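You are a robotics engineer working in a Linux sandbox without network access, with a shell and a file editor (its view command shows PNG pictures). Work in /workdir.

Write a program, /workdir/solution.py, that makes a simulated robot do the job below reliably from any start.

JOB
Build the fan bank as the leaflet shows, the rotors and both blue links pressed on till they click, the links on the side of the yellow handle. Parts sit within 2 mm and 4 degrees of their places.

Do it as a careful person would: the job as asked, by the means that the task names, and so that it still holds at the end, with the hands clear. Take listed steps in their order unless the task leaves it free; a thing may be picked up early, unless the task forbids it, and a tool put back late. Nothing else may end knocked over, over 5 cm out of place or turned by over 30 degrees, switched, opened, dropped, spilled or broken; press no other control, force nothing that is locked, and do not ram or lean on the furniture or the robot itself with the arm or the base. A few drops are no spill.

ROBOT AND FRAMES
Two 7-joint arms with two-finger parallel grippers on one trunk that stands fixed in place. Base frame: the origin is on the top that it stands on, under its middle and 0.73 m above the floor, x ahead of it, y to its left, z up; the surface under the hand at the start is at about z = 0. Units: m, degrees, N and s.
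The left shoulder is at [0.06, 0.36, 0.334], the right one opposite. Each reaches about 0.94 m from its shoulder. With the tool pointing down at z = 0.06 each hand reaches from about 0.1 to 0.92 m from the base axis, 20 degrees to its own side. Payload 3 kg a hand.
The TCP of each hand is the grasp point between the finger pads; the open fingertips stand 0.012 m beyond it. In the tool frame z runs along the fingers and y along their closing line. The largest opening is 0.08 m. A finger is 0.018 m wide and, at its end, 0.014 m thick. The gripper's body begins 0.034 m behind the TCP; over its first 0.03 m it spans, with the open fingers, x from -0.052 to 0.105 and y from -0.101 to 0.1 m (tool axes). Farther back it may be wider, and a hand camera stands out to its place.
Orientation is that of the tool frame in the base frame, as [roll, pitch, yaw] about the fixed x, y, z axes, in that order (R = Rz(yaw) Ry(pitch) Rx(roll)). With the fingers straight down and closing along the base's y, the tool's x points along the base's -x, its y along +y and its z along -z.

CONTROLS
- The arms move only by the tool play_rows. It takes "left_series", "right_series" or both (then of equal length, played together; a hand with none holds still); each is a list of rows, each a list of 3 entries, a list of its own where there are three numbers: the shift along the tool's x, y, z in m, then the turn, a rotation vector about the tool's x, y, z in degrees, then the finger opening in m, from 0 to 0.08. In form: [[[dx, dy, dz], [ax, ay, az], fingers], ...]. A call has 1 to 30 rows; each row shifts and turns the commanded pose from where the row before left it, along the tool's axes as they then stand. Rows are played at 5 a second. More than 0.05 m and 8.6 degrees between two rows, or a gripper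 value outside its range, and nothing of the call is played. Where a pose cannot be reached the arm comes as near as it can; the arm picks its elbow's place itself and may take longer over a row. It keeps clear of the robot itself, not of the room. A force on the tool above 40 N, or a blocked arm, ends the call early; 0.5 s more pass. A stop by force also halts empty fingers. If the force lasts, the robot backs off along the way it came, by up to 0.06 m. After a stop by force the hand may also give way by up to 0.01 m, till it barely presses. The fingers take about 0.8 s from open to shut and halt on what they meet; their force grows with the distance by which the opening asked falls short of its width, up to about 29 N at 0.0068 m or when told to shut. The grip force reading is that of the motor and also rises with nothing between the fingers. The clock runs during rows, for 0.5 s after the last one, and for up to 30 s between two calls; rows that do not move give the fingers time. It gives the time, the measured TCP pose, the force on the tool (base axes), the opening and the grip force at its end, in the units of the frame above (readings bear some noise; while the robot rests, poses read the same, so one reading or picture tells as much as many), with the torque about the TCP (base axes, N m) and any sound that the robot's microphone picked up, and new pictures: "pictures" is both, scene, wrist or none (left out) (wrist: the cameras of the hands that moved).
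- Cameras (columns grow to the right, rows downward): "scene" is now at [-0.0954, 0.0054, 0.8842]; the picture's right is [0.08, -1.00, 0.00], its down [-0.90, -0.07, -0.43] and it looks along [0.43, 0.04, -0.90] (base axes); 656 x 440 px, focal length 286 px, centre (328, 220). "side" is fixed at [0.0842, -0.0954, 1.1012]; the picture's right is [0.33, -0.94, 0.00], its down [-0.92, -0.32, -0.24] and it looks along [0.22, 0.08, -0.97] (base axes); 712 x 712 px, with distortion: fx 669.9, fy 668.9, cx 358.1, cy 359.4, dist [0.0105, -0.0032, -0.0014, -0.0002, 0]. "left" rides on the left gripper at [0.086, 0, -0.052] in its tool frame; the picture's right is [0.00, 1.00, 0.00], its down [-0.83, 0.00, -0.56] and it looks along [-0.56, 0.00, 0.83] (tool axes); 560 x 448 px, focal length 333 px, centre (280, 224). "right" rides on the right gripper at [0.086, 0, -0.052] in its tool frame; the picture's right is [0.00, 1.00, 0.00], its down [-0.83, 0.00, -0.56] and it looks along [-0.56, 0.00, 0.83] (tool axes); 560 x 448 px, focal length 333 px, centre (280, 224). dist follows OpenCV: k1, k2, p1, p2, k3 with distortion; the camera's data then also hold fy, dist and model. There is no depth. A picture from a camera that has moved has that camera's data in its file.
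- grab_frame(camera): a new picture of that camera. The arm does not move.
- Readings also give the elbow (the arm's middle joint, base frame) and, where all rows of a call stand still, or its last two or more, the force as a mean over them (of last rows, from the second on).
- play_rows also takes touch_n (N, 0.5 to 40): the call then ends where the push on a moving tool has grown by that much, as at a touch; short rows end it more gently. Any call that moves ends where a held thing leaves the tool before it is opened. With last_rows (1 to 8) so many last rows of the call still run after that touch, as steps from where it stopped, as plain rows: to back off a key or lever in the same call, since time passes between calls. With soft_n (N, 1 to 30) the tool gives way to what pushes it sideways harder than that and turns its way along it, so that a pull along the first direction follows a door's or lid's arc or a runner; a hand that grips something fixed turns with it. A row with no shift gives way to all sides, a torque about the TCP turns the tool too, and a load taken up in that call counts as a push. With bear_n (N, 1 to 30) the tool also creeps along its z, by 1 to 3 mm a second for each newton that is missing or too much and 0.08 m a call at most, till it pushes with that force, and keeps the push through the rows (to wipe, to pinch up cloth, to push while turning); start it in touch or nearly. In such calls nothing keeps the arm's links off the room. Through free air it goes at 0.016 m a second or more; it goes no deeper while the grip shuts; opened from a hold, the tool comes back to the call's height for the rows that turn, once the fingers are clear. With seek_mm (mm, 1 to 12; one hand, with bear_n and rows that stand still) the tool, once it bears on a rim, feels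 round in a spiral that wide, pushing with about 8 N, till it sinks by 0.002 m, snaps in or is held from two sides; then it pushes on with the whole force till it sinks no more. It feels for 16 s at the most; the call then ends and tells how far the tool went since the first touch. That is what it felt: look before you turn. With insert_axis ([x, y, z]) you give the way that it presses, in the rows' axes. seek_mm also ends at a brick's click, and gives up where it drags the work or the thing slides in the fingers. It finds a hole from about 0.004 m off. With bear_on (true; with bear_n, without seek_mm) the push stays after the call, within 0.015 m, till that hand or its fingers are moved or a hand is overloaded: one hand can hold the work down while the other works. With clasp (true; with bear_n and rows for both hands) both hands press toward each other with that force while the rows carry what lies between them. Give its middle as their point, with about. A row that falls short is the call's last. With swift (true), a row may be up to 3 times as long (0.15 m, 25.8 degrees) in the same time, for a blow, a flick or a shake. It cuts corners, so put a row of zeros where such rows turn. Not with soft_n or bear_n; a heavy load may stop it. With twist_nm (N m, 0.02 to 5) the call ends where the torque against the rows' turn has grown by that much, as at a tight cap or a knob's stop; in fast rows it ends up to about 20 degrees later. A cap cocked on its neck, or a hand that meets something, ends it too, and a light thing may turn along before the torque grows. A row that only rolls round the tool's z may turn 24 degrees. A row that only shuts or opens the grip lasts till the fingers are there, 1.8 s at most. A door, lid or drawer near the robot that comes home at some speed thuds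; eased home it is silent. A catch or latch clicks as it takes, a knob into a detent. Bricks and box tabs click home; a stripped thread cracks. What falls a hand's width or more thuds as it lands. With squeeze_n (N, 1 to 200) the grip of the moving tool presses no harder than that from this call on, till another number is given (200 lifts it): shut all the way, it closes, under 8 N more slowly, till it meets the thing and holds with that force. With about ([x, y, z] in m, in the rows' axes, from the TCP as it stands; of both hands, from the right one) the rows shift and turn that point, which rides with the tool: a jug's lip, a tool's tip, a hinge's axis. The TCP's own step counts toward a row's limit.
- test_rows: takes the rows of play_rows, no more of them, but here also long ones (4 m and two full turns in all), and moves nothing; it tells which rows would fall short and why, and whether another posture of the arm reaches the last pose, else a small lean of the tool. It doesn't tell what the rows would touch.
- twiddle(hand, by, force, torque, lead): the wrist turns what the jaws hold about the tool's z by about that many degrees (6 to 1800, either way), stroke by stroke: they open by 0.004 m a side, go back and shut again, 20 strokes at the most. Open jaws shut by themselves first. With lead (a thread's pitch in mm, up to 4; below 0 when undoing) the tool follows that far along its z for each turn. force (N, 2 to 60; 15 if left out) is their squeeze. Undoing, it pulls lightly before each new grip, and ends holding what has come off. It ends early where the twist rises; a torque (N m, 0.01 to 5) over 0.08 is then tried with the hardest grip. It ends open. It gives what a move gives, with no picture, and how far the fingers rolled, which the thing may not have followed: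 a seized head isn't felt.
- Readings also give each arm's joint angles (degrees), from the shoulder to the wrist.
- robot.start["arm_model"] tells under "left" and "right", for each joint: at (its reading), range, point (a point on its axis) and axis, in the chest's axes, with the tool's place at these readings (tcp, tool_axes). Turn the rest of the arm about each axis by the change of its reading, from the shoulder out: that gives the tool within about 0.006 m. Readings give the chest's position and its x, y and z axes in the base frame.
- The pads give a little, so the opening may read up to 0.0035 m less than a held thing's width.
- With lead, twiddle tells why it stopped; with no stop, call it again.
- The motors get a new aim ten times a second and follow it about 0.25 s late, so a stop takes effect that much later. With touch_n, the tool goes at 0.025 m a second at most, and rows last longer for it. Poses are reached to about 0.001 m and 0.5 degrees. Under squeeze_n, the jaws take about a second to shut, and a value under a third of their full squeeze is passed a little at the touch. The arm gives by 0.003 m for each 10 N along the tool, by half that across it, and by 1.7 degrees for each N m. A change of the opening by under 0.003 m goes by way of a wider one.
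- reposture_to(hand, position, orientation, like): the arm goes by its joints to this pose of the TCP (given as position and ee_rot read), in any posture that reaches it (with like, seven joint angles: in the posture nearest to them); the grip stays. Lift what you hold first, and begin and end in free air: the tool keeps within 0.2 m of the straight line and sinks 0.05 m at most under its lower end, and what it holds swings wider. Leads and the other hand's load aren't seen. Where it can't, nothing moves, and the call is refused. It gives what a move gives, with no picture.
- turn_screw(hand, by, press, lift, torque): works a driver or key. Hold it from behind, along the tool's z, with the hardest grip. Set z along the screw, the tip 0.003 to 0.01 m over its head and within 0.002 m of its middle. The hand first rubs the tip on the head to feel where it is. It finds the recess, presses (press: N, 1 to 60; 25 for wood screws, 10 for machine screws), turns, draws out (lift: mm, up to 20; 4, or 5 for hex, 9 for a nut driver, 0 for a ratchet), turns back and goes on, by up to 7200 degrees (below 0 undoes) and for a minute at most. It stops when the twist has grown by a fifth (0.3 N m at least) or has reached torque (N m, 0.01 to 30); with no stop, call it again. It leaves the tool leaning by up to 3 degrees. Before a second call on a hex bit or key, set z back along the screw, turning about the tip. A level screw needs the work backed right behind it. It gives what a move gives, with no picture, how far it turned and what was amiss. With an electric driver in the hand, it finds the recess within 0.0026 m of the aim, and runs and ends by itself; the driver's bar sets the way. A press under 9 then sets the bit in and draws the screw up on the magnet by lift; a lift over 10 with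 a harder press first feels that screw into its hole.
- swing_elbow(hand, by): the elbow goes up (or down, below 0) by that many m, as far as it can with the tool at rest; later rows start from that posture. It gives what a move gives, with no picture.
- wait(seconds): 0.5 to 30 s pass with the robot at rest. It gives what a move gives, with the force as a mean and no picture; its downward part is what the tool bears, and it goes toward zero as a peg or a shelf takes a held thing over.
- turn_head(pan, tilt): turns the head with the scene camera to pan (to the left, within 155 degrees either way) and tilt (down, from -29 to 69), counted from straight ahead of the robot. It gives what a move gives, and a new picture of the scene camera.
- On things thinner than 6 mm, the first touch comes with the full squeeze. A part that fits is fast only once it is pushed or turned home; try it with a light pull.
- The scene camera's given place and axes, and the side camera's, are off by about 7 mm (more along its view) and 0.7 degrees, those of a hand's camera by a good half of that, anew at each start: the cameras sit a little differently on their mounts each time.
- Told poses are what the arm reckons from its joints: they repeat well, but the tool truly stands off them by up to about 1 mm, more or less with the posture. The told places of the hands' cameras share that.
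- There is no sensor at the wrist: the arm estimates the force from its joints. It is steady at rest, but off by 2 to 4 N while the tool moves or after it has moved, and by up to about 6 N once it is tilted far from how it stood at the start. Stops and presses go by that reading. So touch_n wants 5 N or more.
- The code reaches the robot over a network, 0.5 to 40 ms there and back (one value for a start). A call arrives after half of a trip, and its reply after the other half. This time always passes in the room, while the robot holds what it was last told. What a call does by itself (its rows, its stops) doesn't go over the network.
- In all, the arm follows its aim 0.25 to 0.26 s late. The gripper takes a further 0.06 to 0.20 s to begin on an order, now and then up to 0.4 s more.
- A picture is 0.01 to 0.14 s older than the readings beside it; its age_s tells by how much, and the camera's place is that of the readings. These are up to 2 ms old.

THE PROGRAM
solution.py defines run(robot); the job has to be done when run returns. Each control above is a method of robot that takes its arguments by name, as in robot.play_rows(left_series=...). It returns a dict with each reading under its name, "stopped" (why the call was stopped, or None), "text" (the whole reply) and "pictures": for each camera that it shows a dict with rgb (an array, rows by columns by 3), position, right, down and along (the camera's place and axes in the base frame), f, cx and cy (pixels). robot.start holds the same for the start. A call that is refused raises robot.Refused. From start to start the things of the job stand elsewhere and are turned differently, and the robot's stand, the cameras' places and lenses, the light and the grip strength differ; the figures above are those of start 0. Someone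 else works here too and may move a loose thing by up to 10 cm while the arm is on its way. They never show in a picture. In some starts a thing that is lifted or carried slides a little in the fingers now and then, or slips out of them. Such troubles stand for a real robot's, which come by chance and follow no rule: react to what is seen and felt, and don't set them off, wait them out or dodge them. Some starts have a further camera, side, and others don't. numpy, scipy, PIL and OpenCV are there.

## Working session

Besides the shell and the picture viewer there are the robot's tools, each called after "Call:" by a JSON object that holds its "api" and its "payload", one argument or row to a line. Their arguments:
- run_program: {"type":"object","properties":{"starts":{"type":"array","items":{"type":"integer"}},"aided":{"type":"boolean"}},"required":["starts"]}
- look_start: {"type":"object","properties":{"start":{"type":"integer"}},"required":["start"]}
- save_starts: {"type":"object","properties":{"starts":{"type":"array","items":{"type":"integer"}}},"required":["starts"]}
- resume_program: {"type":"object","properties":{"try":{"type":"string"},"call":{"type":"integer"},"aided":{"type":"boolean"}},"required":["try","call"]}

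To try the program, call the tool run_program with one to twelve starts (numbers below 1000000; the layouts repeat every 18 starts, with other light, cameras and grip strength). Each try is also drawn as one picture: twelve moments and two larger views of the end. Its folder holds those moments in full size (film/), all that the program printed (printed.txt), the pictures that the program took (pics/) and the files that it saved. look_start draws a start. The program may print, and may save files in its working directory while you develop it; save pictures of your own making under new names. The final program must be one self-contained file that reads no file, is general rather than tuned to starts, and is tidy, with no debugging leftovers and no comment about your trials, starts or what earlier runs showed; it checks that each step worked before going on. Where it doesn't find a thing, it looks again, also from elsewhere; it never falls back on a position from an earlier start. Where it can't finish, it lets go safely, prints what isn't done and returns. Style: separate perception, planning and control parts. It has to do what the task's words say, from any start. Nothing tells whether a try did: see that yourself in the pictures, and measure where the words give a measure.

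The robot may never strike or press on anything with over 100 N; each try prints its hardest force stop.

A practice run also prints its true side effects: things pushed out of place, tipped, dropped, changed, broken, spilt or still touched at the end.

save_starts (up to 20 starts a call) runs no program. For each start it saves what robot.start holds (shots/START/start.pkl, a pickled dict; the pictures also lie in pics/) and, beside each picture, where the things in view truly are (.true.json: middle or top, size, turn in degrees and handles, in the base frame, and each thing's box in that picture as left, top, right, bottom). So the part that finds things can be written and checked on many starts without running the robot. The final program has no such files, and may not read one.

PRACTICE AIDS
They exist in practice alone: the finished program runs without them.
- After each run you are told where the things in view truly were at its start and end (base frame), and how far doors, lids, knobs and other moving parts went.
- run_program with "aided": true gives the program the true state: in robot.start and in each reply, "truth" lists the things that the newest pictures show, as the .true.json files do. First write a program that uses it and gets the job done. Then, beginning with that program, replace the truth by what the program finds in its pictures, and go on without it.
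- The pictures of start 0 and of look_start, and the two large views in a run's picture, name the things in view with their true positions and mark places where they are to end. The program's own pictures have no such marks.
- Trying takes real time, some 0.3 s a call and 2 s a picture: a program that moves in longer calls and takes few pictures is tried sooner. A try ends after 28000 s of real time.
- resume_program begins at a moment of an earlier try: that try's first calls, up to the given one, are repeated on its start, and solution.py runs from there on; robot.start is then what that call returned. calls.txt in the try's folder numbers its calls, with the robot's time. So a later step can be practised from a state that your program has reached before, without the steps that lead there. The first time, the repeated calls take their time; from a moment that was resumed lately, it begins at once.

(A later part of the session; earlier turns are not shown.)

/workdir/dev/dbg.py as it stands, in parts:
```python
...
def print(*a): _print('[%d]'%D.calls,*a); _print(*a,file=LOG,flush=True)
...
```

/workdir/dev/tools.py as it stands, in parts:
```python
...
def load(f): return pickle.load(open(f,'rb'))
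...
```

Call:
{"api": "run_program", "payload": {
  "starts": [400,401,402,403,404,405,406,407,408,409,410,411]
}}

```text
start 400: the program ran to its end; ended at 1294 s after 1069 calls; force stops 0; side effects: none; picture: runs/020_start400/film.png
truly, at the start (base frame, m): dust filter middle [0.446, -0.115, 0.032], turned -90.0 degrees; fan housing middle [0.248, 0.121, 0.027], turned -166.0 degrees; fan housing middle [0.253, 0.244, 0.027], turned 175.0 degrees; fan housing middle [0.451, 0.161, 0.027], turned -11.0 degrees; pink rotor middle [0.28, -0.34, 0.024], turned -90.0 degrees; pink rotor middle [0.28, -0.46, 0.024], turned -90.0 degrees; pink rotor middle [0.405, -0.45, 0.024], turned -90.0 degrees; blue link middle [0.5, -0.299, 0.019], turned -117.0 degrees; blue link middle [0.36, -0.337, 0.019], turned 11.0 degrees; fan leaflet middle [0.63, -0.115, 0.133], turned -90.0 degrees; teal work board middle [0.36, -0.115, 0.012], turned -90.0 degrees; fan carrier middle [0.296, -0.115, 0.024], turned -90.0 degrees
truly, at the end (base frame, m): dust filter middle [0.294, -0.115, 0.028], turned -90.0 degrees; fan housing middle [0.3, -0.208, 0.035], turned -180.0 degrees; fan housing middle [0.3, -0.021, 0.035], turned -180.0 degrees; fan housing middle [0.3, -0.115, 0.035], turned -90.0 degrees; pink rotor middle [0.301, -0.208, 0.036], turned -60.0 degrees; pink rotor middle [0.3, -0.115, 0.036], turned -34.0 degrees; pink rotor middle [0.3, -0.021, 0.036], turned -30.0 degrees; blue link middle [0.516, -0.302, 0.014], turned 177.0 degrees; blue link middle [0.259, -0.162, 0.05], turned 90.0 degrees
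the housing slipped out of the fingers
the link slipped out of the fingers
there is no way to take the link
there is no way to take the link
there is no way to take the link
the link is not where it was seen
the link is not where it was seen
the link is not where it was seen
there is no way to take the link
the link is not where it was seen
there is no way to take the link
there is no way to take the link
there is no way to take the link
there is no way to take the link
there is no way to take the link
there is no way to take the link
the link is not where it was seen
the link is not where it was seen
there is no way to take the link
the link is not where it was seen
Stopping: too many moves went wrong.
Not done: 1 of 2 link not fitted.

start 401: the program ran to its end; ended at 1040 s after 875 calls; force stops 0; side effects: none; picture: runs/020_start401/film.png
truly, at the start (base frame, m): dust filter middle [0.446, -0.115, 0.032], turned -90.0 degrees; fan housing middle [0.319, 0.104, 0.027], turned 12.0 degrees; fan housing middle [0.213, 0.259, 0.027], turned 116.0 degrees; fan housing middle [0.378, 0.228, 0.027], turned -103.0 degrees; pink rotor middle [0.28, -0.34, 0.024], turned -90.0 degrees; pink rotor middle [0.28, -0.46, 0.024], turned -90.0 degrees; pink rotor middle [0.405, -0.45, 0.024], turned -90.0 degrees; blue link middle [0.413, -0.293, 0.019], turned -144.0 degrees; blue link middle [0.505, -0.425, 0.019], turned -147.0 degrees; fan leaflet middle [0.63, -0.115, 0.133], turned -90.0 degrees; teal work board middle [0.36, -0.115, 0.012], turned -90.0 degrees; fan carrier middle [0.296, -0.115, 0.024], turned -90.0 degrees
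truly, at the end (base frame, m): dust filter middle [0.295, -0.114, 0.028], turned -90.0 degrees; fan housing middle [0.3, -0.208, 0.035], turned 0.0 degrees; fan housing middle [0.3, -0.02, 0.035], turned 90.0 degrees; fan housing middle [0.3, -0.114, 0.035], turned -180.0 degrees; pink rotor middle [0.3, -0.208, 0.036], turned -61.0 degrees; pink rotor middle [0.3, -0.114, 0.036], turned -61.0 degrees; pink rotor middle [0.3, -0.02, 0.036], turned -30.0 degrees; blue link middle [0.259, -0.162, 0.05], turned 89.0 degrees; blue link middle [0.259, -0.068, 0.05], turned 90.0 degrees
the dust filter slipped out of the fingers
the housing slipped out of the fingers
the rotor is not where it was seen
the link slipped out of the fingers
the link slipped out of the fingers
the link slipped out of the fingers
the link stopped 2 mm over its seat
the link stopped 1 mm over its seat
the link stopped 1 mm over its seat
The fan bank is built.

start 402: the program ran to its end; ended at 810 s after 691 calls; force stops 0; side effects: none; picture: runs/020_start402/film.png
truly, at the start (base frame, m): dust filter middle [0.446, -0.115, 0.032], turned -90.0 degrees; fan housing middle [0.187, 0.109, 0.022], turned 8.0 degrees; fan housing middle [0.197, 0.241, 0.024], turned -100.0 degrees; fan housing middle [0.335, 0.127, 0.027], turned 89.0 degrees; pink rotor middle [0.28, -0.34, 0.024], turned -90.0 degrees; pink rotor middle [0.28, -0.46, 0.024], turned -90.0 degrees; pink rotor middle [0.405, -0.45, 0.024], turned -90.0 degrees; blue link middle [0.214, -0.168, 0.019], turned 74.0 degrees; blue link middle [0.345, -0.538, 0.005], turned 0.0 degrees; fan leaflet middle [0.626, -0.104, 0.133], turned -89.0 degrees; teal work board middle [0.36, -0.115, 0.012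], turned -90.0 degrees; fan carrier middle [0.296, -0.115, 0.024], turned -90.0 degrees
truly, at the end (base frame, m): dust filter middle [0.295, -0.115, 0.028], turned -90.0 degrees; fan housing middle [0.3, -0.208, 0.035], turned 0.0 degrees; fan housing middle [0.3, -0.02, 0.035], turned -180.0 degrees; fan housing middle [0.3, -0.114, 0.035], turned 90.0 degrees; pink rotor middle [0.3, -0.208, 0.036], turned -60.0 degrees; pink rotor middle [0.3, -0.114, 0.036], turned -38.0 degrees; pink rotor middle [0.3, -0.02, 0.036], turned -31.0 degrees; blue link middle [0.259, -0.161, 0.05], turned -90.0 degrees; blue link middle [0.259, -0.067, 0.05], turned 90.0 degrees
the rotor slipped out of the fingers
the rotor slipped out of the fingers
the link slipped out of the fingers
the link slipped out of the fingers
The fan bank is built.

start 403: the program ran to its end; ended at 637 s after 547 calls; force stops 0; side effects: none; picture: runs/020_start403/film.png
truly, at the start (base frame, m): dust filter middle [0.446, 0.035, 0.032], turned -90.0 degrees; fan housing middle [0.285, 0.263, 0.027], turned -90.0 degrees; fan housing middle [0.306, 0.469, 0.022], turned 85.0 degrees; fan housing middle [0.471, 0.334, 0.027], turned -167.0 degrees; pink rotor middle [0.28, -0.19, 0.024], turned -90.0 degrees; pink rotor middle [0.28, -0.31, 0.024], turned -90.0 degrees; pink rotor middle [0.405, -0.3, 0.024], turned -90.0 degrees; blue link middle [0.411, -0.155, 0.019], turned -117.0 degrees; blue link middle [0.477, -0.278, 0.019], turned 150.0 degrees; fan leaflet middle [0.63, 0.035, 0.133], turned -90.0 degrees; teal work board middle [0.36, 0.035, 0.012], turned -90.0 degrees
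truly, at the end (base frame, m): dust filter middle [0.294, 0.035, 0.028], turned -90.0 degrees; fan housing middle [0.299, -0.058, 0.035], turned -90.0 degrees; fan housing middle [0.3, 0.13, 0.035], turned 0.0 degrees; fan housing middle [0.3, 0.036, 0.035], turned 180.0 degrees; pink rotor middle [0.299, -0.058, 0.036], turned -61.0 degrees; pink rotor middle [0.3, 0.036, 0.036], turned -31.0 degrees; pink rotor middle [0.301, 0.13, 0.036], turned -30.0 degrees; blue link middle [0.258, -0.011, 0.05], turned 90.0 degrees; blue link middle [0.259, 0.083, 0.05], turned 90.0 degrees
the rotor is not where it was seen
The fan bank is built.

start 404: the program ran to its end; ended at 650 s after 571 calls; force stops 0; side effects: none; picture: runs/020_start404/film.png
truly, at the start (base frame, m): dust filter middle [0.451, 0.073, 0.032], turned 84.0 degrees; fan housing middle [0.285, 0.263, 0.027], turned -90.0 degrees; fan housing middle [0.308, 0.388, 0.027], turned -176.0 degrees; fan housing middle [0.501, 0.331, 0.027], turned -10.0 degrees; pink rotor middle [0.28, -0.19, 0.024], turned -90.0 degrees; pink rotor middle [0.28, -0.31, 0.024], turned -90.0 degrees; pink rotor middle [0.405, -0.3, 0.024], turned -90.0 degrees; blue link middle [0.184, -0.163, 0.005], turned 54.0 degrees; blue link middle [0.512, -0.316, 0.019], turned -115.0 degrees; fan leaflet middle [0.631, 0.026, 0.133], turned -90.0 degrees; teal work board middle [0.36, 0.035, 0.012], turned -90.0 degrees; fan carrier middle [0.296, 0.035, 0.024], turned -90.0 degrees
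truly, at the end (base frame, m): dust filter middle [0.294, 0.036, 0.028], turned -90.0 degrees; fan housing middle [0.3, -0.059, 0.035], turned -90.0 degrees; fan housing middle [0.3, 0.129, 0.035], turned -180.0 degrees; fan housing middle [0.3, 0.035, 0.035], turned -90.0 degrees; pink rotor middle [0.3, -0.059, 0.036], turned -60.0 degrees; pink rotor middle [0.3, 0.035, 0.036], turned -30.0 degrees; pink rotor middle [0.3, 0.129, 0.036], turned -41.0 degrees; blue link middle [0.259, -0.012, 0.05], turned -89.0 degrees; blue link middle [0.259, 0.082, 0.05], turned 90.0 degrees
the housing slipped out of the fingers
the rotor slipped out of the fingers
The fan bank is built.

start 405: the program ran to its end; ended at 599 s after 516 calls; force stops 0; side effects: none; picture: runs/020_start405/film.png
truly, at the start (base frame, m): dust filter middle [0.446, -0.015, 0.032], turned -90.0 degrees; fan housing middle [0.218, 0.211, 0.027], turned -108.0 degrees; fan housing middle [0.265, 0.352, 0.027], turned 77.0 degrees; fan housing middle [0.425, 0.296, 0.027], turned -117.0 degrees; pink rotor middle [0.28, -0.24, 0.024], turned -90.0 degrees; pink rotor middle [0.28, -0.36, 0.024], turned -90.0 degrees; pink rotor middle [0.405, -0.35, 0.024], turned -90.0 degrees; blue link middle [0.475, -0.305, 0.019], turned -2.0 degrees; blue link middle [0.495, -0.386, 0.019], turned 159.0 degrees; fan leaflet middle [0.63, -0.015, 0.133], turned -90.0 degrees; teal work board middle [0.36, -0.015, 0.012], turned -90.0 degrees; fan carrier middle [0.296, -0.015, 0.024], turned -90.0 degrees
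truly, at the end (base frame, m): dust filter middle [0.295, -0.015, 0.028], turned -90.0 degrees; fan housing middle [0.3, -0.109, 0.035], turned 180.0 degrees; fan housing middle [0.3, 0.08, 0.035], turned 0.0 degrees; fan housing middle [0.3, -0.015, 0.035], turned -90.0 degrees; pink rotor middle [0.301, -0.109, 0.036], turned -60.0 degrees; pink rotor middle [0.3, -0.015, 0.036], turned -30.0 degrees; pink rotor middle [0.3, 0.079, 0.036], turned -90.0 degrees; blue link middle [0.259, -0.062, 0.05], turned 90.0 degrees; blue link middle [0.259, 0.032, 0.05], turned 91.0 degrees
The fan bank is built.

start 406: the program ran to its end; ended at 523 s after 449 calls; force stops 0; side effects: none; picture: runs/020_start406/film.png
truly, at the start (base frame, m): dust filter middle [0.396, -0.065, 0.032], turned -90.0 degrees; fan housing middle [0.235, 0.163, 0.027], turned -90.0 degrees; fan housing middle [0.313, 0.319, 0.027], turned 107.0 degrees; fan housing middle [0.382, 0.178, 0.027], turned 25.0 degrees; pink rotor middle [0.23, -0.29, 0.024], turned -90.0 degrees; pink rotor middle [0.23, -0.41, 0.024], turned -90.0 degrees; pink rotor middle [0.355, -0.4, 0.024], turned -90.0 degrees; blue link middle [0.327, -0.318, 0.019], turned -156.0 degrees; blue link middle [0.478, -0.368, 0.01], turned -58.0 degrees; fan leaflet middle [0.58, -0.065, 0.133], turned -90.0 degrees; teal work board middle [0.31, -0.065, 0.012], turned -90.0 degrees; fan carrier middle [0.246, -0.065, 0.024], turned -90.0 degrees
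truly, at the end (base frame, m): dust filter middle [0.245, -0.065, 0.028], turned -90.0 degrees; fan housing middle [0.25, -0.158, 0.035], turned -90.0 degrees; fan housing middle [0.251, 0.03, 0.035], turned 90.0 degrees; fan housing middle [0.25, -0.065, 0.035], turned 0.0 degrees; pink rotor middle [0.25, -0.158, 0.036], turned -60.0 degrees; pink rotor middle [0.251, -0.064, 0.036], turned -30.0 degrees; pink rotor middle [0.251, 0.03, 0.036], turned -60.0 degrees; blue link middle [0.209, -0.112, 0.05], turned 90.0 degrees; blue link middle [0.209, -0.018, 0.05], turned -90.0 degrees
The fan bank is built.

start 407: the program ran to its end; ended at 560 s after 479 calls; force stops 0; side effects: none; picture: runs/020_start407/film.png
truly, at the start (base frame, m): dust filter middle [0.446, -0.015, 0.032], turned -90.0 degrees; fan housing middle [0.229, 0.234, 0.027], turned -45.0 degrees; fan housing middle [0.313, 0.382, 0.027], turned -50.0 degrees; fan housing middle [0.465, 0.35, 0.027], turned 33.0 degrees; pink rotor middle [0.28, -0.24, 0.024], turned -90.0 degrees; pink rotor middle [0.28, -0.36, 0.024], turned -90.0 degrees; pink rotor middle [0.405, -0.35, 0.024], turned -90.0 degrees; blue link middle [0.192, -0.049, 0.01], turned -30.0 degrees; blue link middle [0.426, -0.27, 0.019], turned -149.0 degrees; fan leaflet middle [0.63, -0.015, 0.133], turned -90.0 degrees; teal work board middle [0.36, -0.015, 0.012], turned -90.0 degrees; fan carrier middle [0.296, -0.015, 0.024], turned -90.0 degrees
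truly, at the end (base frame, m): dust filter middle [0.294, -0.016, 0.028], turned -90.0 degrees; fan housing middle [0.299, -0.109, 0.035], turned 180.0 degrees; fan housing middle [0.3, 0.079, 0.035], turned -90.0 degrees; fan housing middle [0.299, -0.014, 0.035], turned 0.0 degrees; pink rotor middle [0.299, -0.109, 0.036], turned -60.0 degrees; pink rotor middle [0.3, -0.014, 0.036], turned -30.0 degrees; pink rotor middle [0.3, 0.079, 0.036], turned -84.0 degrees; blue link middle [0.258, -0.062, 0.05], turned -90.0 degrees; blue link middle [0.258, 0.032, 0.05], turned 90.0 degrees
the housing is not where it was seen
the housing slipped out of the fingers
The fan bank is built.

start 408: the program ran to its end; ended at 543 s after 470 calls; force stops 0; side effects: none; picture: runs/020_start408/film.png
truly, at the start (base frame, m): dust filter middle [0.446, 0.085, 0.032], turned -90.0 degrees; fan housing middle [0.285, 0.313, 0.027], turned -90.0 degrees; fan housing middle [0.258, 0.458, 0.027], turned 30.0 degrees; fan housing middle [0.451, 0.334, 0.027], turned 86.0 degrees; pink rotor middle [0.28, -0.14, 0.024], turned -90.0 degrees; pink rotor middle [0.28, -0.26, 0.024], turned -90.0 degrees; pink rotor middle [0.405, -0.25, 0.024], turned -90.0 degrees; blue link middle [0.426, -0.085, 0.019], turned 102.0 degrees; blue link middle [0.293, -0.34, 0.01], turned 12.0 degrees; fan leaflet middle [0.633, 0.034, 0.133], turned -90.0 degrees; teal work board middle [0.36, 0.085, 0.012], turned -90.0 degrees
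truly, at the end (base frame, m): dust filter middle [0.295, 0.085, 0.028], turned -90.0 degrees; fan housing middle [0.3, -0.009, 0.035], turned -90.0 degrees; fan housing middle [0.3, 0.179, 0.035], turned 0.0 degrees; fan housing middle [0.3, 0.085, 0.035], turned 90.0 degrees; pink rotor middle [0.3, -0.008, 0.036], turned -60.0 degrees; pink rotor middle [0.3, 0.085, 0.036], turned -60.0 degrees; pink rotor middle [0.3, 0.179, 0.036], turned -60.0 degrees; blue link middle [0.259, 0.038, 0.05], turned 90.0 degrees; blue link middle [0.259, 0.132, 0.05], turned 92.0 degrees
The fan bank is built.

start 409: the program ran to its end; ended at 467 s after 408 calls; force stops 0; side effects: none; picture: runs/020_start409/film.png
truly, at the start (base frame, m): dust filter middle [0.446, 0.085, 0.032], turned -90.0 degrees; fan housing middle [0.285, 0.313, 0.027], turned -90.0 degrees; fan housing middle [0.298, 0.479, 0.027], turned 22.0 degrees; fan housing middle [0.445, 0.342, 0.027], turned -13.0 degrees; pink rotor middle [0.28, -0.14, 0.024], turned -90.0 degrees; pink rotor middle [0.28, -0.26, 0.024], turned -90.0 degrees; pink rotor middle [0.405, -0.25, 0.024], turned -90.0 degrees; blue link middle [0.191, -0.016, 0.01], turned -118.0 degrees; blue link middle [0.192, -0.251, 0.01], turned -106.0 degrees; fan leaflet middle [0.628, 0.067, 0.133], turned -90.0 degrees; teal work board middle [0.36, 0.085, 0.012], turned -90.0 degrees
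truly, at the end (base frame, m): dust filter middle [0.295, 0.085, 0.028], turned -90.0 degrees; fan housing middle [0.3, -0.008, 0.035], turned -90.0 degrees; fan housing middle [0.3, 0.179, 0.035], turned 0.0 degrees; fan housing middle [0.3, 0.085, 0.035], turned 0.0 degrees; pink rotor middle [0.3, -0.008, 0.036], turned -61.0 degrees; pink rotor middle [0.3, 0.085, 0.036], turned -30.0 degrees; pink rotor middle [0.301, 0.179, 0.036], turned -57.0 degrees; blue link middle [0.259, 0.038, 0.05], turned -91.0 degrees; blue link middle [0.259, 0.132, 0.05], turned -90.0 degrees
the housing is not where it was seen
the left arm did not get through: refused: it found no way there; nothing moved
The fan bank is built.

start 410: the program ran to its end; ended at 636 s after 549 calls; force stops 0; side effects: none; picture: runs/020_start410/film.png
truly, at the start (base frame, m): dust filter middle [0.446, -0.115, 0.032], turned -90.0 degrees; fan housing middle [0.416, 0.239, 0.027], turned -151.0 degrees; fan housing middle [0.197, 0.275, 0.024], turned -143.0 degrees; fan housing middle [0.463, 0.105, 0.027], turned -176.0 degrees; pink rotor middle [0.28, -0.34, 0.024], turned -90.0 degrees; pink rotor middle [0.28, -0.46, 0.024], turned -90.0 degrees; pink rotor middle [0.405, -0.45, 0.024], turned -90.0 degrees; blue link middle [0.356, -0.369, 0.019], turned -17.0 degrees; blue link middle [0.496, -0.371, 0.019], turned 100.0 degrees; fan leaflet middle [0.628, -0.09, 0.133], turned -90.0 degrees; teal work board middle [0.36, -0.115, 0.012], turned -90.0 degrees; fan carrier middle [0.296, -0.115, 0.024], turned -90.0 degrees
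truly, at the end (base frame, m): dust filter middle [0.295, -0.115, 0.028], turned -90.0 degrees; fan housing middle [0.301, -0.115, 0.035], turned -180.0 degrees; fan housing middle [0.3, -0.021, 0.035], turned 90.0 degrees; fan housing middle [0.301, -0.209, 0.035], turned 90.0 degrees; pink rotor middle [0.301, -0.209, 0.036], turned -60.0 degrees; pink rotor middle [0.301, -0.115, 0.036], turned -30.0 degrees; pink rotor middle [0.3, -0.021, 0.036], turned -30.0 degrees; blue link middle [0.259, -0.162, 0.05], turned 91.0 degrees; blue link middle [0.259, -0.068, 0.05], turned 91.0 degrees
The fan bank is built.

start 411: the program ran to its end; ended at 729 s after 582 calls; force stops 0; side effects: none; picture: runs/020_start411/film.png
truly, at the start (base frame, m): dust filter middle [0.446, -0.015, 0.032], turned -90.0 degrees; fan housing middle [0.267, 0.268, 0.027], turned 85.0 degrees; fan housing middle [0.245, 0.39, 0.027], turned 169.0 degrees; fan housing middle [0.399, 0.211, 0.027], turned 96.0 degrees; pink rotor middle [0.28, -0.24, 0.024], turned -90.0 degrees; pink rotor middle [0.28, -0.36, 0.024], turned -90.0 degrees; pink rotor middle [0.405, -0.35, 0.024], turned -90.0 degrees; blue link middle [0.483, -0.328, 0.019], turned 66.0 degrees; blue link middle [0.348, -0.23, 0.019], turned 12.0 degrees; fan leaflet middle [0.63, -0.015, 0.133], turned -90.0 degrees; teal work board middle [0.36, -0.015, 0.012], turned -90.0 degrees; fan carrier middle [0.296, -0.015, 0.024], turned -90.0 degrees
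truly, at the end (base frame, m): dust filter middle [0.295, -0.015, 0.028], turned -90.0 degrees; fan housing middle [0.3, -0.014, 0.035], turned 0.0 degrees; fan housing middle [0.3, 0.08, 0.035], turned 180.0 degrees; fan housing middle [0.3, -0.109, 0.035], turned 0.0 degrees; pink rotor middle [0.3, -0.109, 0.036], turned -59.0 degrees; pink rotor middle [0.3, -0.014, 0.036], turned -31.0 degrees; pink rotor middle [0.3, 0.08, 0.036], turned -90.0 degrees; blue link middle [0.522, -0.03, 0.005], turned 97.0 degrees; blue link middle [0.259, -0.062, 0.05], turned 90.0 degrees
the dust filter slipped out of the fingers
the housing slipped out of the fingers
the rotor is not where it was seen
the link slipped out of the fingers
there is no way to take the link
there is no way to take the link
there is no way to take the link
there is no way to take the link
there is no way to take the link
there is no way to take the link
there is no way to take the link
there is no way to take the link
there is no way to take the link
there is no way to take the link
there is no way to take the link
there is no way to take the link
there is no way to take the link
there is no way to take the link
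there is no way to take the link
there is no way to take the link
Stopping: too many moves went wrong.
Not done: 1 of 2 link not fitted.
```

```bash
cd /workdir; ls runs/020_start411 runs/020_start411/pics | head -30; ls runs/020_start411/pics | wc -l; head -5 runs/020_start411/calls.txt; grep -n -i "left the tool" runs/020_start4*/calls.txt | cut -c1-260
```

```text
runs/020_start411:
calls.txt
film
film.png
pics
printed.txt
solution.py

runs/020_start411/pics:
000_left.json
000_left.png
000_right.json
000_right.png
000_scene.json
000_scene.png
000_side.json
000_side.png
008_scene.json
008_scene.png
012_right.json
012_right.png
017_right.json
017_right.png
024_right.json
024_right.png
028_right.json
028_right.png
034_right.json
034_right.png
039_right.json
238
1 1.8 s play_rows
2 3.1 s play_rows
3 5.3 s reposture_to
4 6.0 s play_rows
5 7.6 s reposture_to
```

View /workdir/runs/020_start411/film.png

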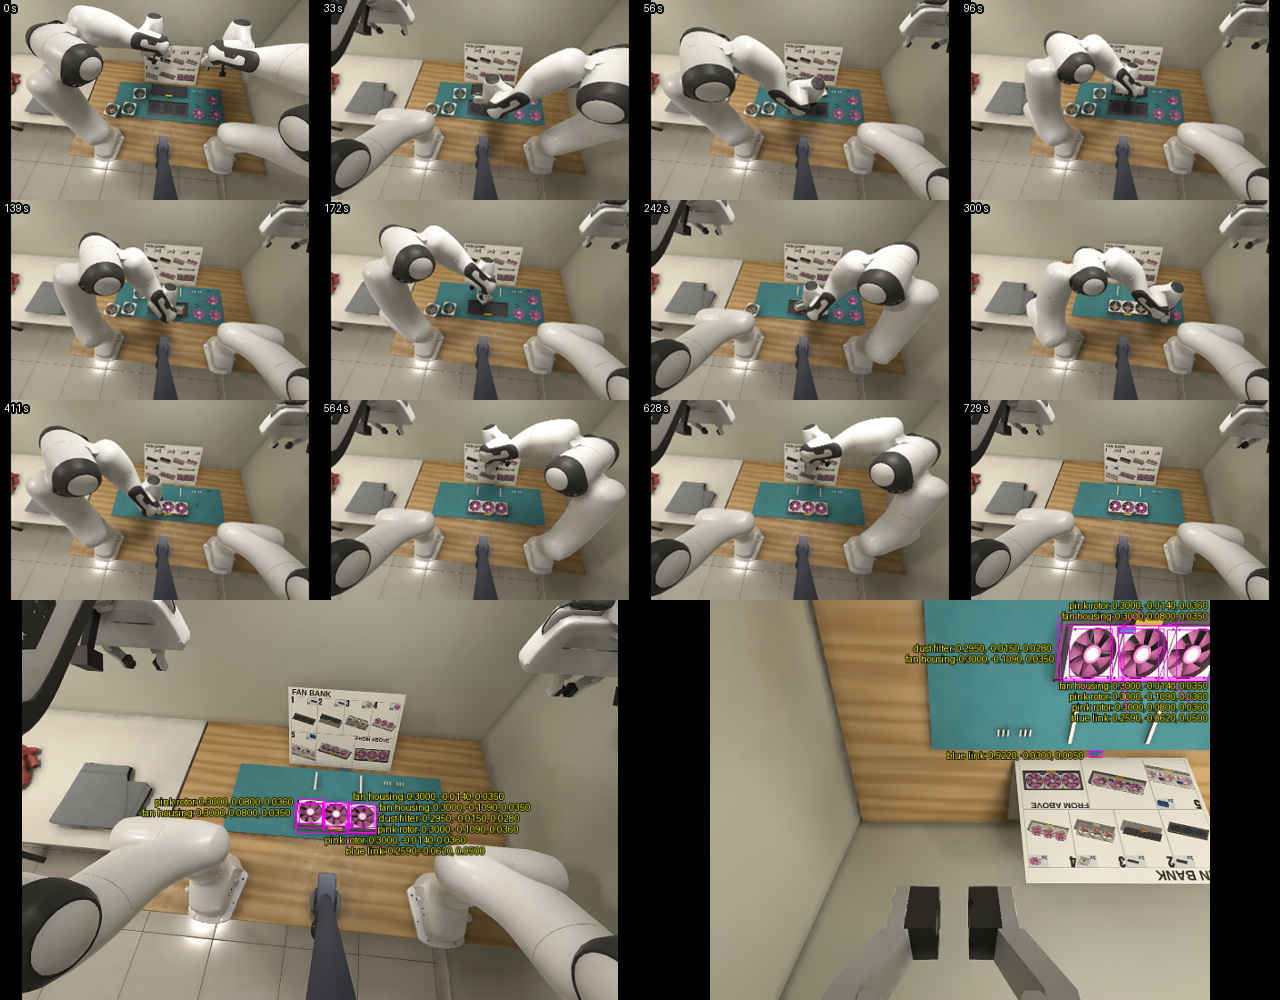

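View /workdir/runs/020_start400/film.png

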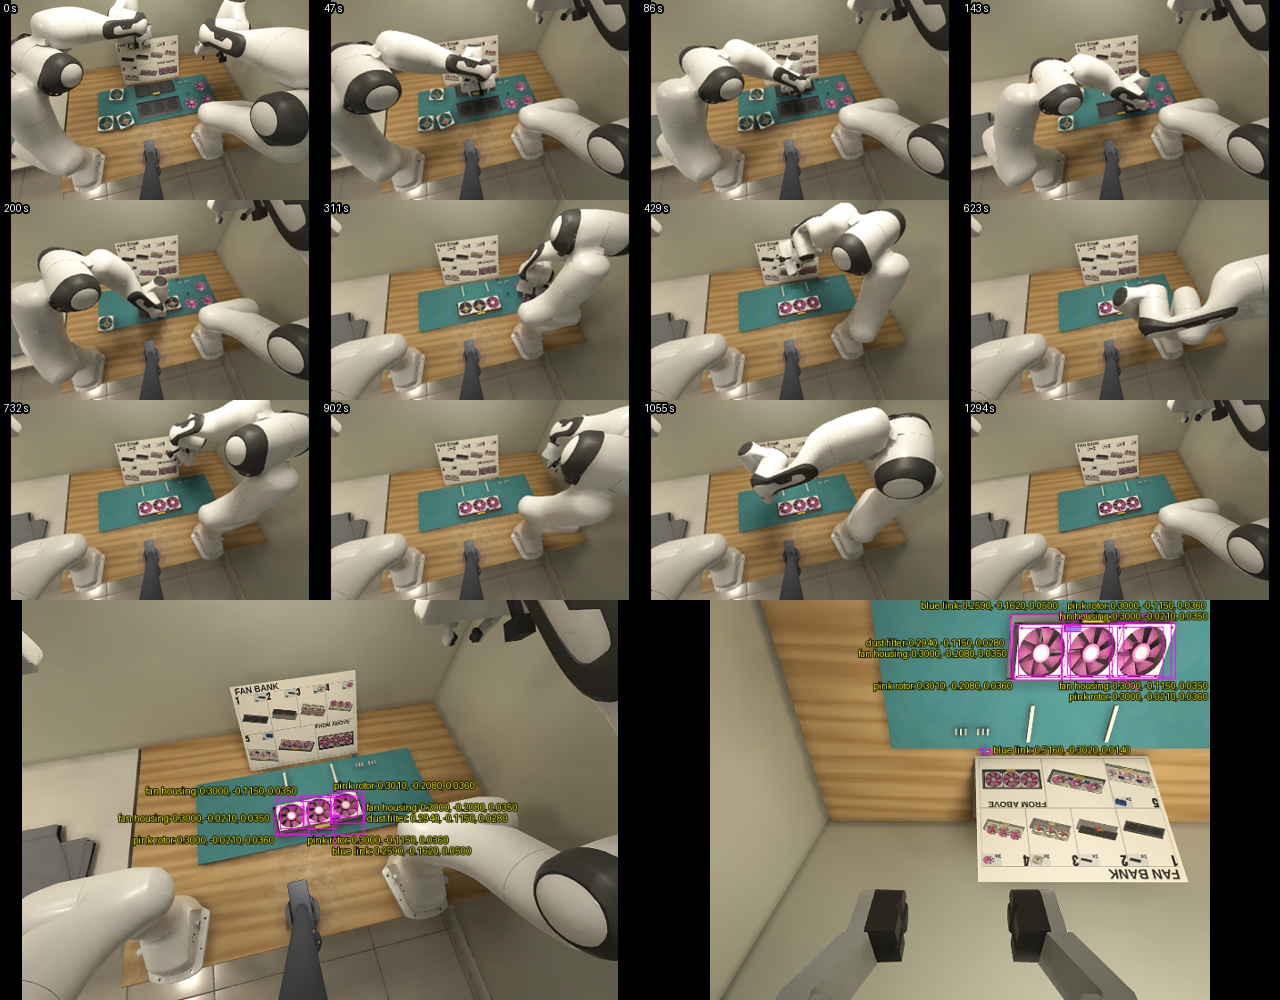

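```bash
cd /workdir && cat dev/mont.py; cat dev/tools.py; cat dev/env.py; cat runs/020_start411/pics/012_right.json; sed -n 395,470p runs/020_start411/calls.txt | tr '\n' ';'; python - <<'E'
import json,glob,numpy as np
for s in (411,400):
    print(s)
    for f in sorted(glob.glob(f'/workdir/runs/020_start{s}/pics/*.json')):
        n=int(f.split('/')[-1].split('_')[0])
        if (s==411 and 380<n<520) or (s==400 and 330<n<480):
            j=json.load(open(f)); print(f.split('/')[-1],np.round(j['position'],3),np.round(j['along'],2))
E
```

```text
import sys,pickle,cv2,numpy as np,os
# usage: mont.py out dir cols scale names...
out,d,cols,sc=sys.argv[1],sys.argv[2],int(sys.argv[3]),float(sys.argv[4])
ims=[]
for n in sys.argv[5:]:
    if n.endswith('.png'): im=cv2.imread(os.path.join(d,n))
    else: im=pickle.load(open(os.path.join(d,n+'.pkl'),'rb'))['rgb'][::-1,::-1,::-1].copy()
    im=cv2.resize(im,None,fx=sc,fy=sc,interpolation=cv2.INTER_CUBIC if sc>1 else cv2.INTER_AREA)
    cv2.putText(im,n,(5,20),0,0.6,(0,0,255),2); ims.append(im)
H=max(i.shape[0] for i in ims);W=max(i.shape[1] for i in ims)
ims=[cv2.copyMakeBorder(i,0,H-i.shape[0],0,W-i.shape[1],0) for i in ims]
while len(ims)%cols: ims.append(np.zeros_like(ims[0]))
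cv2.imwrite('v/'+out+'.png',np.vstack([np.hstack(ims[i:i+cols]) for i in range(0,len(ims),cols)]))
import pickle,glob,os,json,time,sys
np.set_printoptions(precision=2,suppress=True,linewidth=170)
def draw(view,outlines,pose,sc=2,box=None,im=None):
    im=cv2.resize(view.rgb[...,::-1],None,fx=sc,fy=sc,interpolation=cv2.INTER_CUBIC) if im is None else im[::-1,::-1].copy()
    m=Matches(view,outlines,pose,2); px=view.project(pose(m.points)); h=Fit(view,outlines,pose).support>0.4
    for p,ok in zip(px,h):
        q=(p+0.5)*sc-0.5
        cv2.circle(im,(int(q[0]*16),int(q[1]*16)),14,(0,255,0) if ok else (0,0,255),-1,cv2.LINE_AA,4)
    if box is not None and len(px):
        c=(px.min(0)+px.max(0))/2*sc; w,h=box
        im=cv2.getRectSubPix(im,(w,h),(float(c[0]),float(c[1])))
    return im[::-1,::-1].copy()
def grid(ims,cols,name='a'):
    H=max(i.shape[0] for i in ims);W=max(i.shape[1] for i in ims)
    ims=[cv2.copyMakeBorder(i,0,H-i.shape[0],0,W-i.shape[1],0) for i in ims]
    while len(ims)%cols: ims.append(np.zeros_like(ims[0]))
    cv2.imwrite('/workdir/v/'+name+'.png',np.vstack([np.hstack(ims[i:i+cols]) for i in range(0,len(ims),cols)]))
def load(f): return pickle.load(open(f,'rb'))
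def ps(p): return 'None' if p is None else '%s %s'%((p.p*1000).round(1),Rotation.from_matrix(p.R).as_euler('xyz',degrees=True).round(1))
def dp(a,b): return 'None' if b is None else 'd%s %s'%((a.step_to(b)[:3]*1000).round(1),np.degrees(a.step_to(b)[3:]).round(1))
def truth(s):
    th={}
    for f in glob.glob(f'/workdir/shots/{s%18}/pics/*.true.json'):
        for t in json.load(open(f))['things']: th[(t['name'],tuple(t['centre']))]=t
    return list(th.values())
class Shot:
    def __init__(s,run,n,mount=None):
        d=s.d=load('/workdir/runs/%s/v%03d.pkl'%(run,n)); s.tool=Pose(*d['tool']); s.w=d['w']; s.mount=mount or Pose(*d['mount'])
        s.view=View(d,s.tool@s.mount,finger_blockers(s.tool,s.w))
        s.bench=b=Bench(Pose(*d['board']),Pose(*d['leaf'])); b.loose=[Part(KINDS[k],Pose(*p)) for k,p in d['loose']]
        if 'carrier' in d: b.carrier=Pose(*d['carrier'])
        b.fitted=[(KINDS[k],i) for k,i in d['fitted']]
        s.load=d['load'] and Part(KINDS[d['load'][0]],Pose(*d['load'][1]))
for f in ('p1_base','p2_parts','p3_edges','p4_find','p5_arm','p6_plan','tools'): exec(open(f'/workdir/dev/{f}.py').read())
{"position": [0.2658, -0.0153, 0.246], "right": [-0.0011, 1.0, -0.0027], "down": [0.9869, 0.0015, 0.1619], "along": [0.1618, -0.0025, -0.9869], "f": 333.2, "cx": 280.0, "cy": 224.0, "age_s": 0.034}395 460.0 s play_rows;396 460.8 s play_rows;397 463.3 s play_rows;398 463.3 s grab_frame;399 464.1 s play_rows;400 464.9 s play_rows;401 465.6 s play_rows;402 467.9 s play_rows;403 469.5 s play_rows;404 471.2 s play_rows;405 473.5 s reposture_to;406 475.2 s reposture_to;407 476.9 s reposture_to;408 478.6 s reposture_to;409 479.3 s play_rows;410 479.4 s grab_frame;411 482.5 s reposture_to;412 483.2 s play_rows;413 483.2 s grab_frame;414 484.1 s play_rows;415 484.8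 s play_rows;416 485.5 s play_rows;417 487.7 s play_rows;418 487.7 s grab_frame;419 488.4 s play_rows;420 489.2 s play_rows;421 489.9 s play_rows;422 491.6 s play_rows;423 494.1 s play_rows;424 496.0 s play_rows;425 496.0 s grab_frame;426 497.1 s reposture_to;427 498.0 s reposture_to;428 498.9 s reposture_to;429 499.8 s reposture_to;430 500.5 s play_rows;431 500.6 s grab_frame;432 501.9 s play_rows;433 502.8 s play_rows;434 503.5 s play_rows;435 505.0 s play_rows;436 506.0 s play_rows;437 506.0 s grab_frame;438 506.9 s play_rows;439 507.6 s play_rows;440 508.4 s play_rows;441 510.9 s play_rows;442 512.1 s play_rows;443 513.2 s play_rows;444 514.3 s play_rows;445 514.4 s grab_frame;446 517.0 s reposture_to;447 517.9 s reposture_to;448 518.7 s play_rows;449 518.7 s grab_frame;450 520.3 s reposture_to;451 521.0 s play_rows;452 521.1 s grab_frame;453 521.9 s play_rows;454 522.6 s play_rows;455 523.4 s play_rows;456 526.1 s play_rows;457 526.1 s grab_frame;458 526.9 s play_rows;459 527.6 s play_rows;460 528.4 s play_rows;461 529.9 s play_rows;462 531.8 s play_rows;463 533.7 s play_rows;464 533.8 s grab_frame;465 535.2 s reposture_to;466 536.2 s reposture_to;467 537.3 s reposture_to;468 538.5 s reposture_to;469 539.5 s reposture_to;470 541.1 s reposture_to;411
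382_left.json [ 0.362 -0.276  0.153] [ 0.28 -0.48 -0.83]
390_left.json [0.257 0.154 0.154] [ 0.28 -0.49 -0.83]
397_left.json [0.257 0.155 0.129] [ 0.28 -0.49 -0.83]
405_left.json [0.256 0.154 0.14 ] [ 0.28 -0.48 -0.83]
409_left.json [ 0.346 -0.231  0.182] [ 0.01 -0.   -1.  ]
418_right.json [ 0.344 -0.215  0.188] [-0.04  0.19 -0.98]
421_right.json [ 0.344 -0.213  0.139] [-0.04  0.18 -0.98]
428_right.json [ 0.344 -0.214  0.189] [-0.04  0.19 -0.98]
436_right.json [ 0.354 -0.21   0.097] [ 0.91 -0.   -0.41]
441_right.json [ 0.355 -0.21   0.049] [ 0.91  0.   -0.42]
453_right.json [ 0.465 -0.21   0.182] [-0.  0. -1.]
457_right.json [ 0.388 -0.212  0.155] [ 0.41  0.01 -0.91]
462_right.json [ 0.388 -0.212  0.118] [ 0.41  0.01 -0.91]
469_right.json [ 0.389 -0.212  0.165] [ 0.41  0.01 -0.91]
475_right.json [ 0.181 -0.062  0.163] [ 0.42 -0.   -0.91]
481_right.json [ 0.182 -0.062  0.141] [ 0.42  0.   -0.91]
490_right.json [ 0.181 -0.062  0.155] [ 0.42  0.   -0.91]
494_right.json [ 0.486 -0.328  0.183] [ 0. -0. -1.]
497_right.json [ 0.468 -0.32   0.188] [-0.17  0.07 -0.98]
502_right.json [ 0.468 -0.321  0.138] [-0.17  0.07 -0.98]
509_right.json [ 0.467 -0.32   0.189] [-0.17  0.07 -0.98]
400
335_right.json [ 0.256 -0.14   0.177] [ 0.09  0.04 -0.99]
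340_right.json [ 0.319 -0.449  0.139] [ 0.56 -0.   -0.83]
345_right.json [ 0.319 -0.45   0.102] [ 0.56 -0.   -0.83]
352_right.json [ 0.319 -0.449  0.153] [ 0.56  0.   -0.83]
361_right.json [ 0.257 -0.096  0.153] [ 0.28  0.49 -0.83]
367_right.json [ 0.257 -0.095  0.127] [ 0.28  0.49 -0.83]
375_right.json [ 0.258 -0.096  0.14 ] [ 0.27  0.49 -0.83]
379_right.json [ 0.359 -0.333  0.182] [ 0.  0. -1.]
384_right.json [ 0.356 -0.321  0.188] [-0.03  0.18 -0.98]
389_right.json [ 0.355 -0.32   0.139] [-0.03  0.18 -0.98]
396_right.json [ 0.356 -0.32   0.19 ] [-0.03  0.18 -0.98]
406_right.json [ 0.356 -0.309  0.096] [ 0.91  0.   -0.41]
409_right.json [ 0.356 -0.309  0.049] [ 0.91 -0.   -0.42]
423_right.json [ 0.465 -0.31   0.182] [ 0. -0. -1.]
432_left.json [ 0.379 -0.309  0.14 ] [ 0.56  0.   -0.83]
438_left.json [ 0.38  -0.31   0.102] [ 0.56  0.01 -0.83]
445_left.json [ 0.379 -0.31   0.149] [ 0.56  0.   -0.83]
451_left.json [ 0.174 -0.162  0.15 ] [ 0.56  0.   -0.83]
457_left.json [ 0.174 -0.161  0.124] [ 0.55 -0.   -0.83]
463_left.json [ 0.174 -0.161  0.141] [ 0.55 -0.   -0.83]
469_left.json [ 0.504 -0.299  0.182] [-0.  0. -1.]
472_left.json [ 0.514 -0.306  0.189] [ 0.17 -0.08 -0.98]
477_left.json [ 0.515 -0.306  0.139] [ 0.17 -0.08 -0.98]
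```

```bash
cd /workdir && python - <<'E'
import json,glob,numpy as np
for s in (411,400):
    print(s)
    k=0
    for f in sorted(glob.glob(f'/workdir/runs/020_start{s}/pics/*.json'),key=lambda f:int(f.split('/')[-1].split('_')[0])):
        n=int(f.split('/')[-1].split('_')[0])
        if (s==411 and 505<n<580) or (s==400 and 470<n<640):
            j=json.load(open(f)); print(f.split('/')[-1],np.round(j['position'],3),np.round(j['along'],2),np.round(j['down'],2))
E
sed -n 464,490p runs/020_start411/calls.txt | tr '\n' ';'
```

```text
411
509_right.json [ 0.467 -0.32   0.189] [-0.17  0.07 -0.98] [ 0.9  -0.39 -0.18]
525_right.json [ 0.389 -0.127  0.286] [ 0.22  0.2  -0.95] [0.7  0.65 0.3 ]
529_right.json [ 0.524 -0.029  0.182] [-0.  0. -1.] [-0.8   0.59  0.  ]
534_right.json [ 0.482 -0.107  0.287] [ 0.14  0.26 -0.95] [0.45 0.84 0.3 ]
537_right.json [ 0.524 -0.03   0.182] [ 0.  0. -1.] [-0.62  0.78  0.  ]
540_right.json [ 0.459 -0.089  0.286] [ 0.22  0.2  -0.95] [0.72 0.63 0.3 ]
543_right.json [ 0.526 -0.03   0.182] [-0.  0. -1.] [-0.74  0.67  0.  ]
546_right.json [ 0.466 -0.095  0.286] [ 0.2   0.22 -0.96] [0.65 0.7  0.3 ]
549_right.json [ 0.526 -0.03   0.182] [-0.    0.01 -1.  ] [-0.58  0.82  0.01]
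553_right.json [ 0.461 -0.09   0.287] [ 0.21  0.2  -0.96] [0.69 0.66 0.29]
556_right.json [ 0.525 -0.03   0.182] [-0.  0. -1.] [-0.58  0.82  0.  ]
559_right.json [ 0.487 -0.11   0.287] [ 0.13  0.27 -0.96] [0.41 0.86 0.3 ]
562_right.json [ 0.525 -0.03   0.181] [-0.  0. -1.] [-0.66  0.75  0.  ]
565_right.json [ 0.456 -0.085  0.287] [ 0.23  0.18 -0.96] [0.75 0.59 0.29]
568_right.json [ 0.518 -0.031  0.182] [-0.  0. -1.] [-0.71  0.7   0.  ]
572_right.json [ 0.481 -0.107  0.286] [ 0.15  0.26 -0.95] [0.48 0.83 0.3 ]
575_right.json [ 0.526 -0.03   0.182] [-0.  0. -1.] [-0.73  0.69  0.  ]
578_right.json [ 0.483 -0.108  0.286] [ 0.14  0.26 -0.96] [0.45 0.84 0.29]
400
472_left.json [ 0.514 -0.306  0.189] [ 0.17 -0.08 -0.98] [-0.87  0.45 -0.19]
477_left.json [ 0.515 -0.306  0.139] [ 0.17 -0.08 -0.98] [-0.87  0.46 -0.19]
485_left.json [ 0.514 -0.305  0.19 ] [ 0.17 -0.08 -0.98] [-0.87  0.45 -0.19]
495_left.json [ 0.458 -0.359  0.3  ] [ 0.  0. -1.] [0.67 0.74 0.  ]
502_right.json [ 0.343 -0.413  0.329] [ 0.3  -0.   -0.95] [ 0.95 -0.01  0.3 ]
505_right.json [ 0.239 -0.414  0.344] [ 0.  0. -1.] [0.97 0.23 0.  ]
509_right.json [ 0.266 -0.188  0.329] [ 0.19  0.23 -0.95] [0.62 0.72 0.3 ]
512_right.json [0.249 0.09  0.329] [-0.03  0.29 -0.96] [-0.1   0.95  0.29]
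515_right.json [0.424 0.09  0.329] [ 0.05  0.3  -0.95] [0.15 0.94 0.3 ]
519_right.json [0.263 0.38  0.329] [ 0.3  -0.04 -0.95] [ 0.95 -0.13  0.3 ]
524_right.json [0.089 0.035 0.344] [ 0.  0. -1.] [0.96 0.29 0.  ]
527_right.json [ 0.09  -0.264  0.344] [-0.  0. -1.] [0.29 0.96 0.  ]
531_right.json [ 0.296 -0.522  0.33 ] [ 0.2  -0.22 -0.95] [ 0.63 -0.72  0.3 ]
536_right.json [ 0.362 -0.112  0.329] [ 0.3  -0.   -0.95] [ 0.95 -0.02  0.3 ]
541_right.json [0.619 0.236 0.344] [-0.  0. -1.] [-0.88  0.47  0.  ]
548_right.json [ 0.557 -0.537  0.33 ] [ 0.19  0.23 -0.96] [0.62 0.73 0.29]
553_right.json [ 0.516 -0.304  0.182] [ 0. -0. -1.] [-0.32 -0.95 -0.  ]
558_right.json [ 0.474 -0.218  0.286] [ 0.13 -0.26 -0.96] [ 0.41 -0.86  0.29]
561_right.json [ 0.389 -0.332  0.329] [ 0.16 -0.25 -0.96] [ 0.5  -0.81  0.29]
564_right.json [ 0.24  -0.414  0.343] [ 0. -0. -1.] [ 0.93 -0.36  0.  ]
567_right.json [ 0.268 -0.189  0.329] [ 0.19  0.23 -0.96] [0.61 0.73 0.29]
570_right.json [0.281 0.098 0.329] [-0.13  0.27 -0.96] [-0.41  0.86  0.3 ]
573_right.json [0.434 0.089 0.329] [ 0.01  0.3  -0.95] [0.05 0.95 0.3 ]
578_right.json [0.267 0.397 0.329] [ 0.28 -0.1  -0.96] [ 0.91 -0.3   0.3 ]
583_right.json [0.089 0.035 0.344] [ 0.  0. -1.] [1.   0.06 0.  ]
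587_right.json [ 0.09  -0.265  0.344] [-0.  0. -1.] [0.16 0.99 0.  ]
591_right.json [ 0.279 -0.542  0.329] [ 0.25 -0.16 -0.96] [ 0.8  -0.52  0.29]
595_right.json [ 0.366 -0.088  0.329] [ 0.29 -0.08 -0.95] [ 0.92 -0.26  0.3 ]
601_left.json [0.557 0.311 0.329] [ 0.19 -0.23 -0.96] [ 0.61 -0.73  0.3 ]
608_right.json [ 0.553 -0.393  0.329] [ 0.21 -0.21 -0.96] [ 0.66 -0.69  0.3 ]
613_right.json [ 0.516 -0.306  0.182] [-0. -0. -1.] [-0.13 -0.99  0.01]
616_right.json [ 0.515 -0.21   0.287] [-0.01 -0.29 -0.96] [-0.03 -0.96  0.29]
619_right.json [ 0.397 -0.327  0.328] [ 0.13 -0.27 -0.95] [ 0.41 -0.86  0.3 ]
622_right.json [ 0.24  -0.414  0.343] [ 0. -0. -1.] [ 0.62 -0.79  0.  ]
626_right.json [ 0.242 -0.156  0.329] [ 0.27  0.13 -0.96] [0.86 0.42 0.3 ]
629_right.json [0.274 0.096 0.329] [-0.11  0.28 -0.96] [-0.35  0.89  0.3 ]
632_right.json [0.395 0.1   0.329] [ 0.14  0.26 -0.96] [0.43 0.85 0.3 ]
636_right.json [0.262 0.375 0.329] [ 0.3  -0.02 -0.95] [ 0.95 -0.09  0.3 ]
464 533.8 s grab_frame;465 535.2 s reposture_to;466 536.2 s reposture_to;467 537.3 s reposture_to;468 538.5 s reposture_to;469 539.5 s reposture_to;470 541.1 s reposture_to;471 542.5 s reposture_to;472 543.2 s reposture_to;473 544.3 s play_rows;474 545.4 s play_rows;475 547.5 s reposture_to;476 549.1 s reposture_to;477 550.7 s reposture_to;478 551.4 s play_rows;479 551.5 s grab_frame;480 555.2 s reposture_to;481 556.7 s reposture_to;482 557.5 s play_rows;483 557.5 s grab_frame;484 563.0 s reposture_to;485 564.3 s reposture_to;486 565.0 s play_rows;487 565.1 s grab_frame;488 568.1 s reposture_to;489 568.8 s play_rows;490 568.8 s grab_frame;
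```

```bash
cd /workdir && python dev/mont.py a runs/020_start411/pics 3 1 509_right.png 525_right.png 529_right.png ../../020_start400/pics/485_left.png ../../020_start400/pics/495_left.png ../../020_start400/pics/553_right.png
```

```text
(no output)
```

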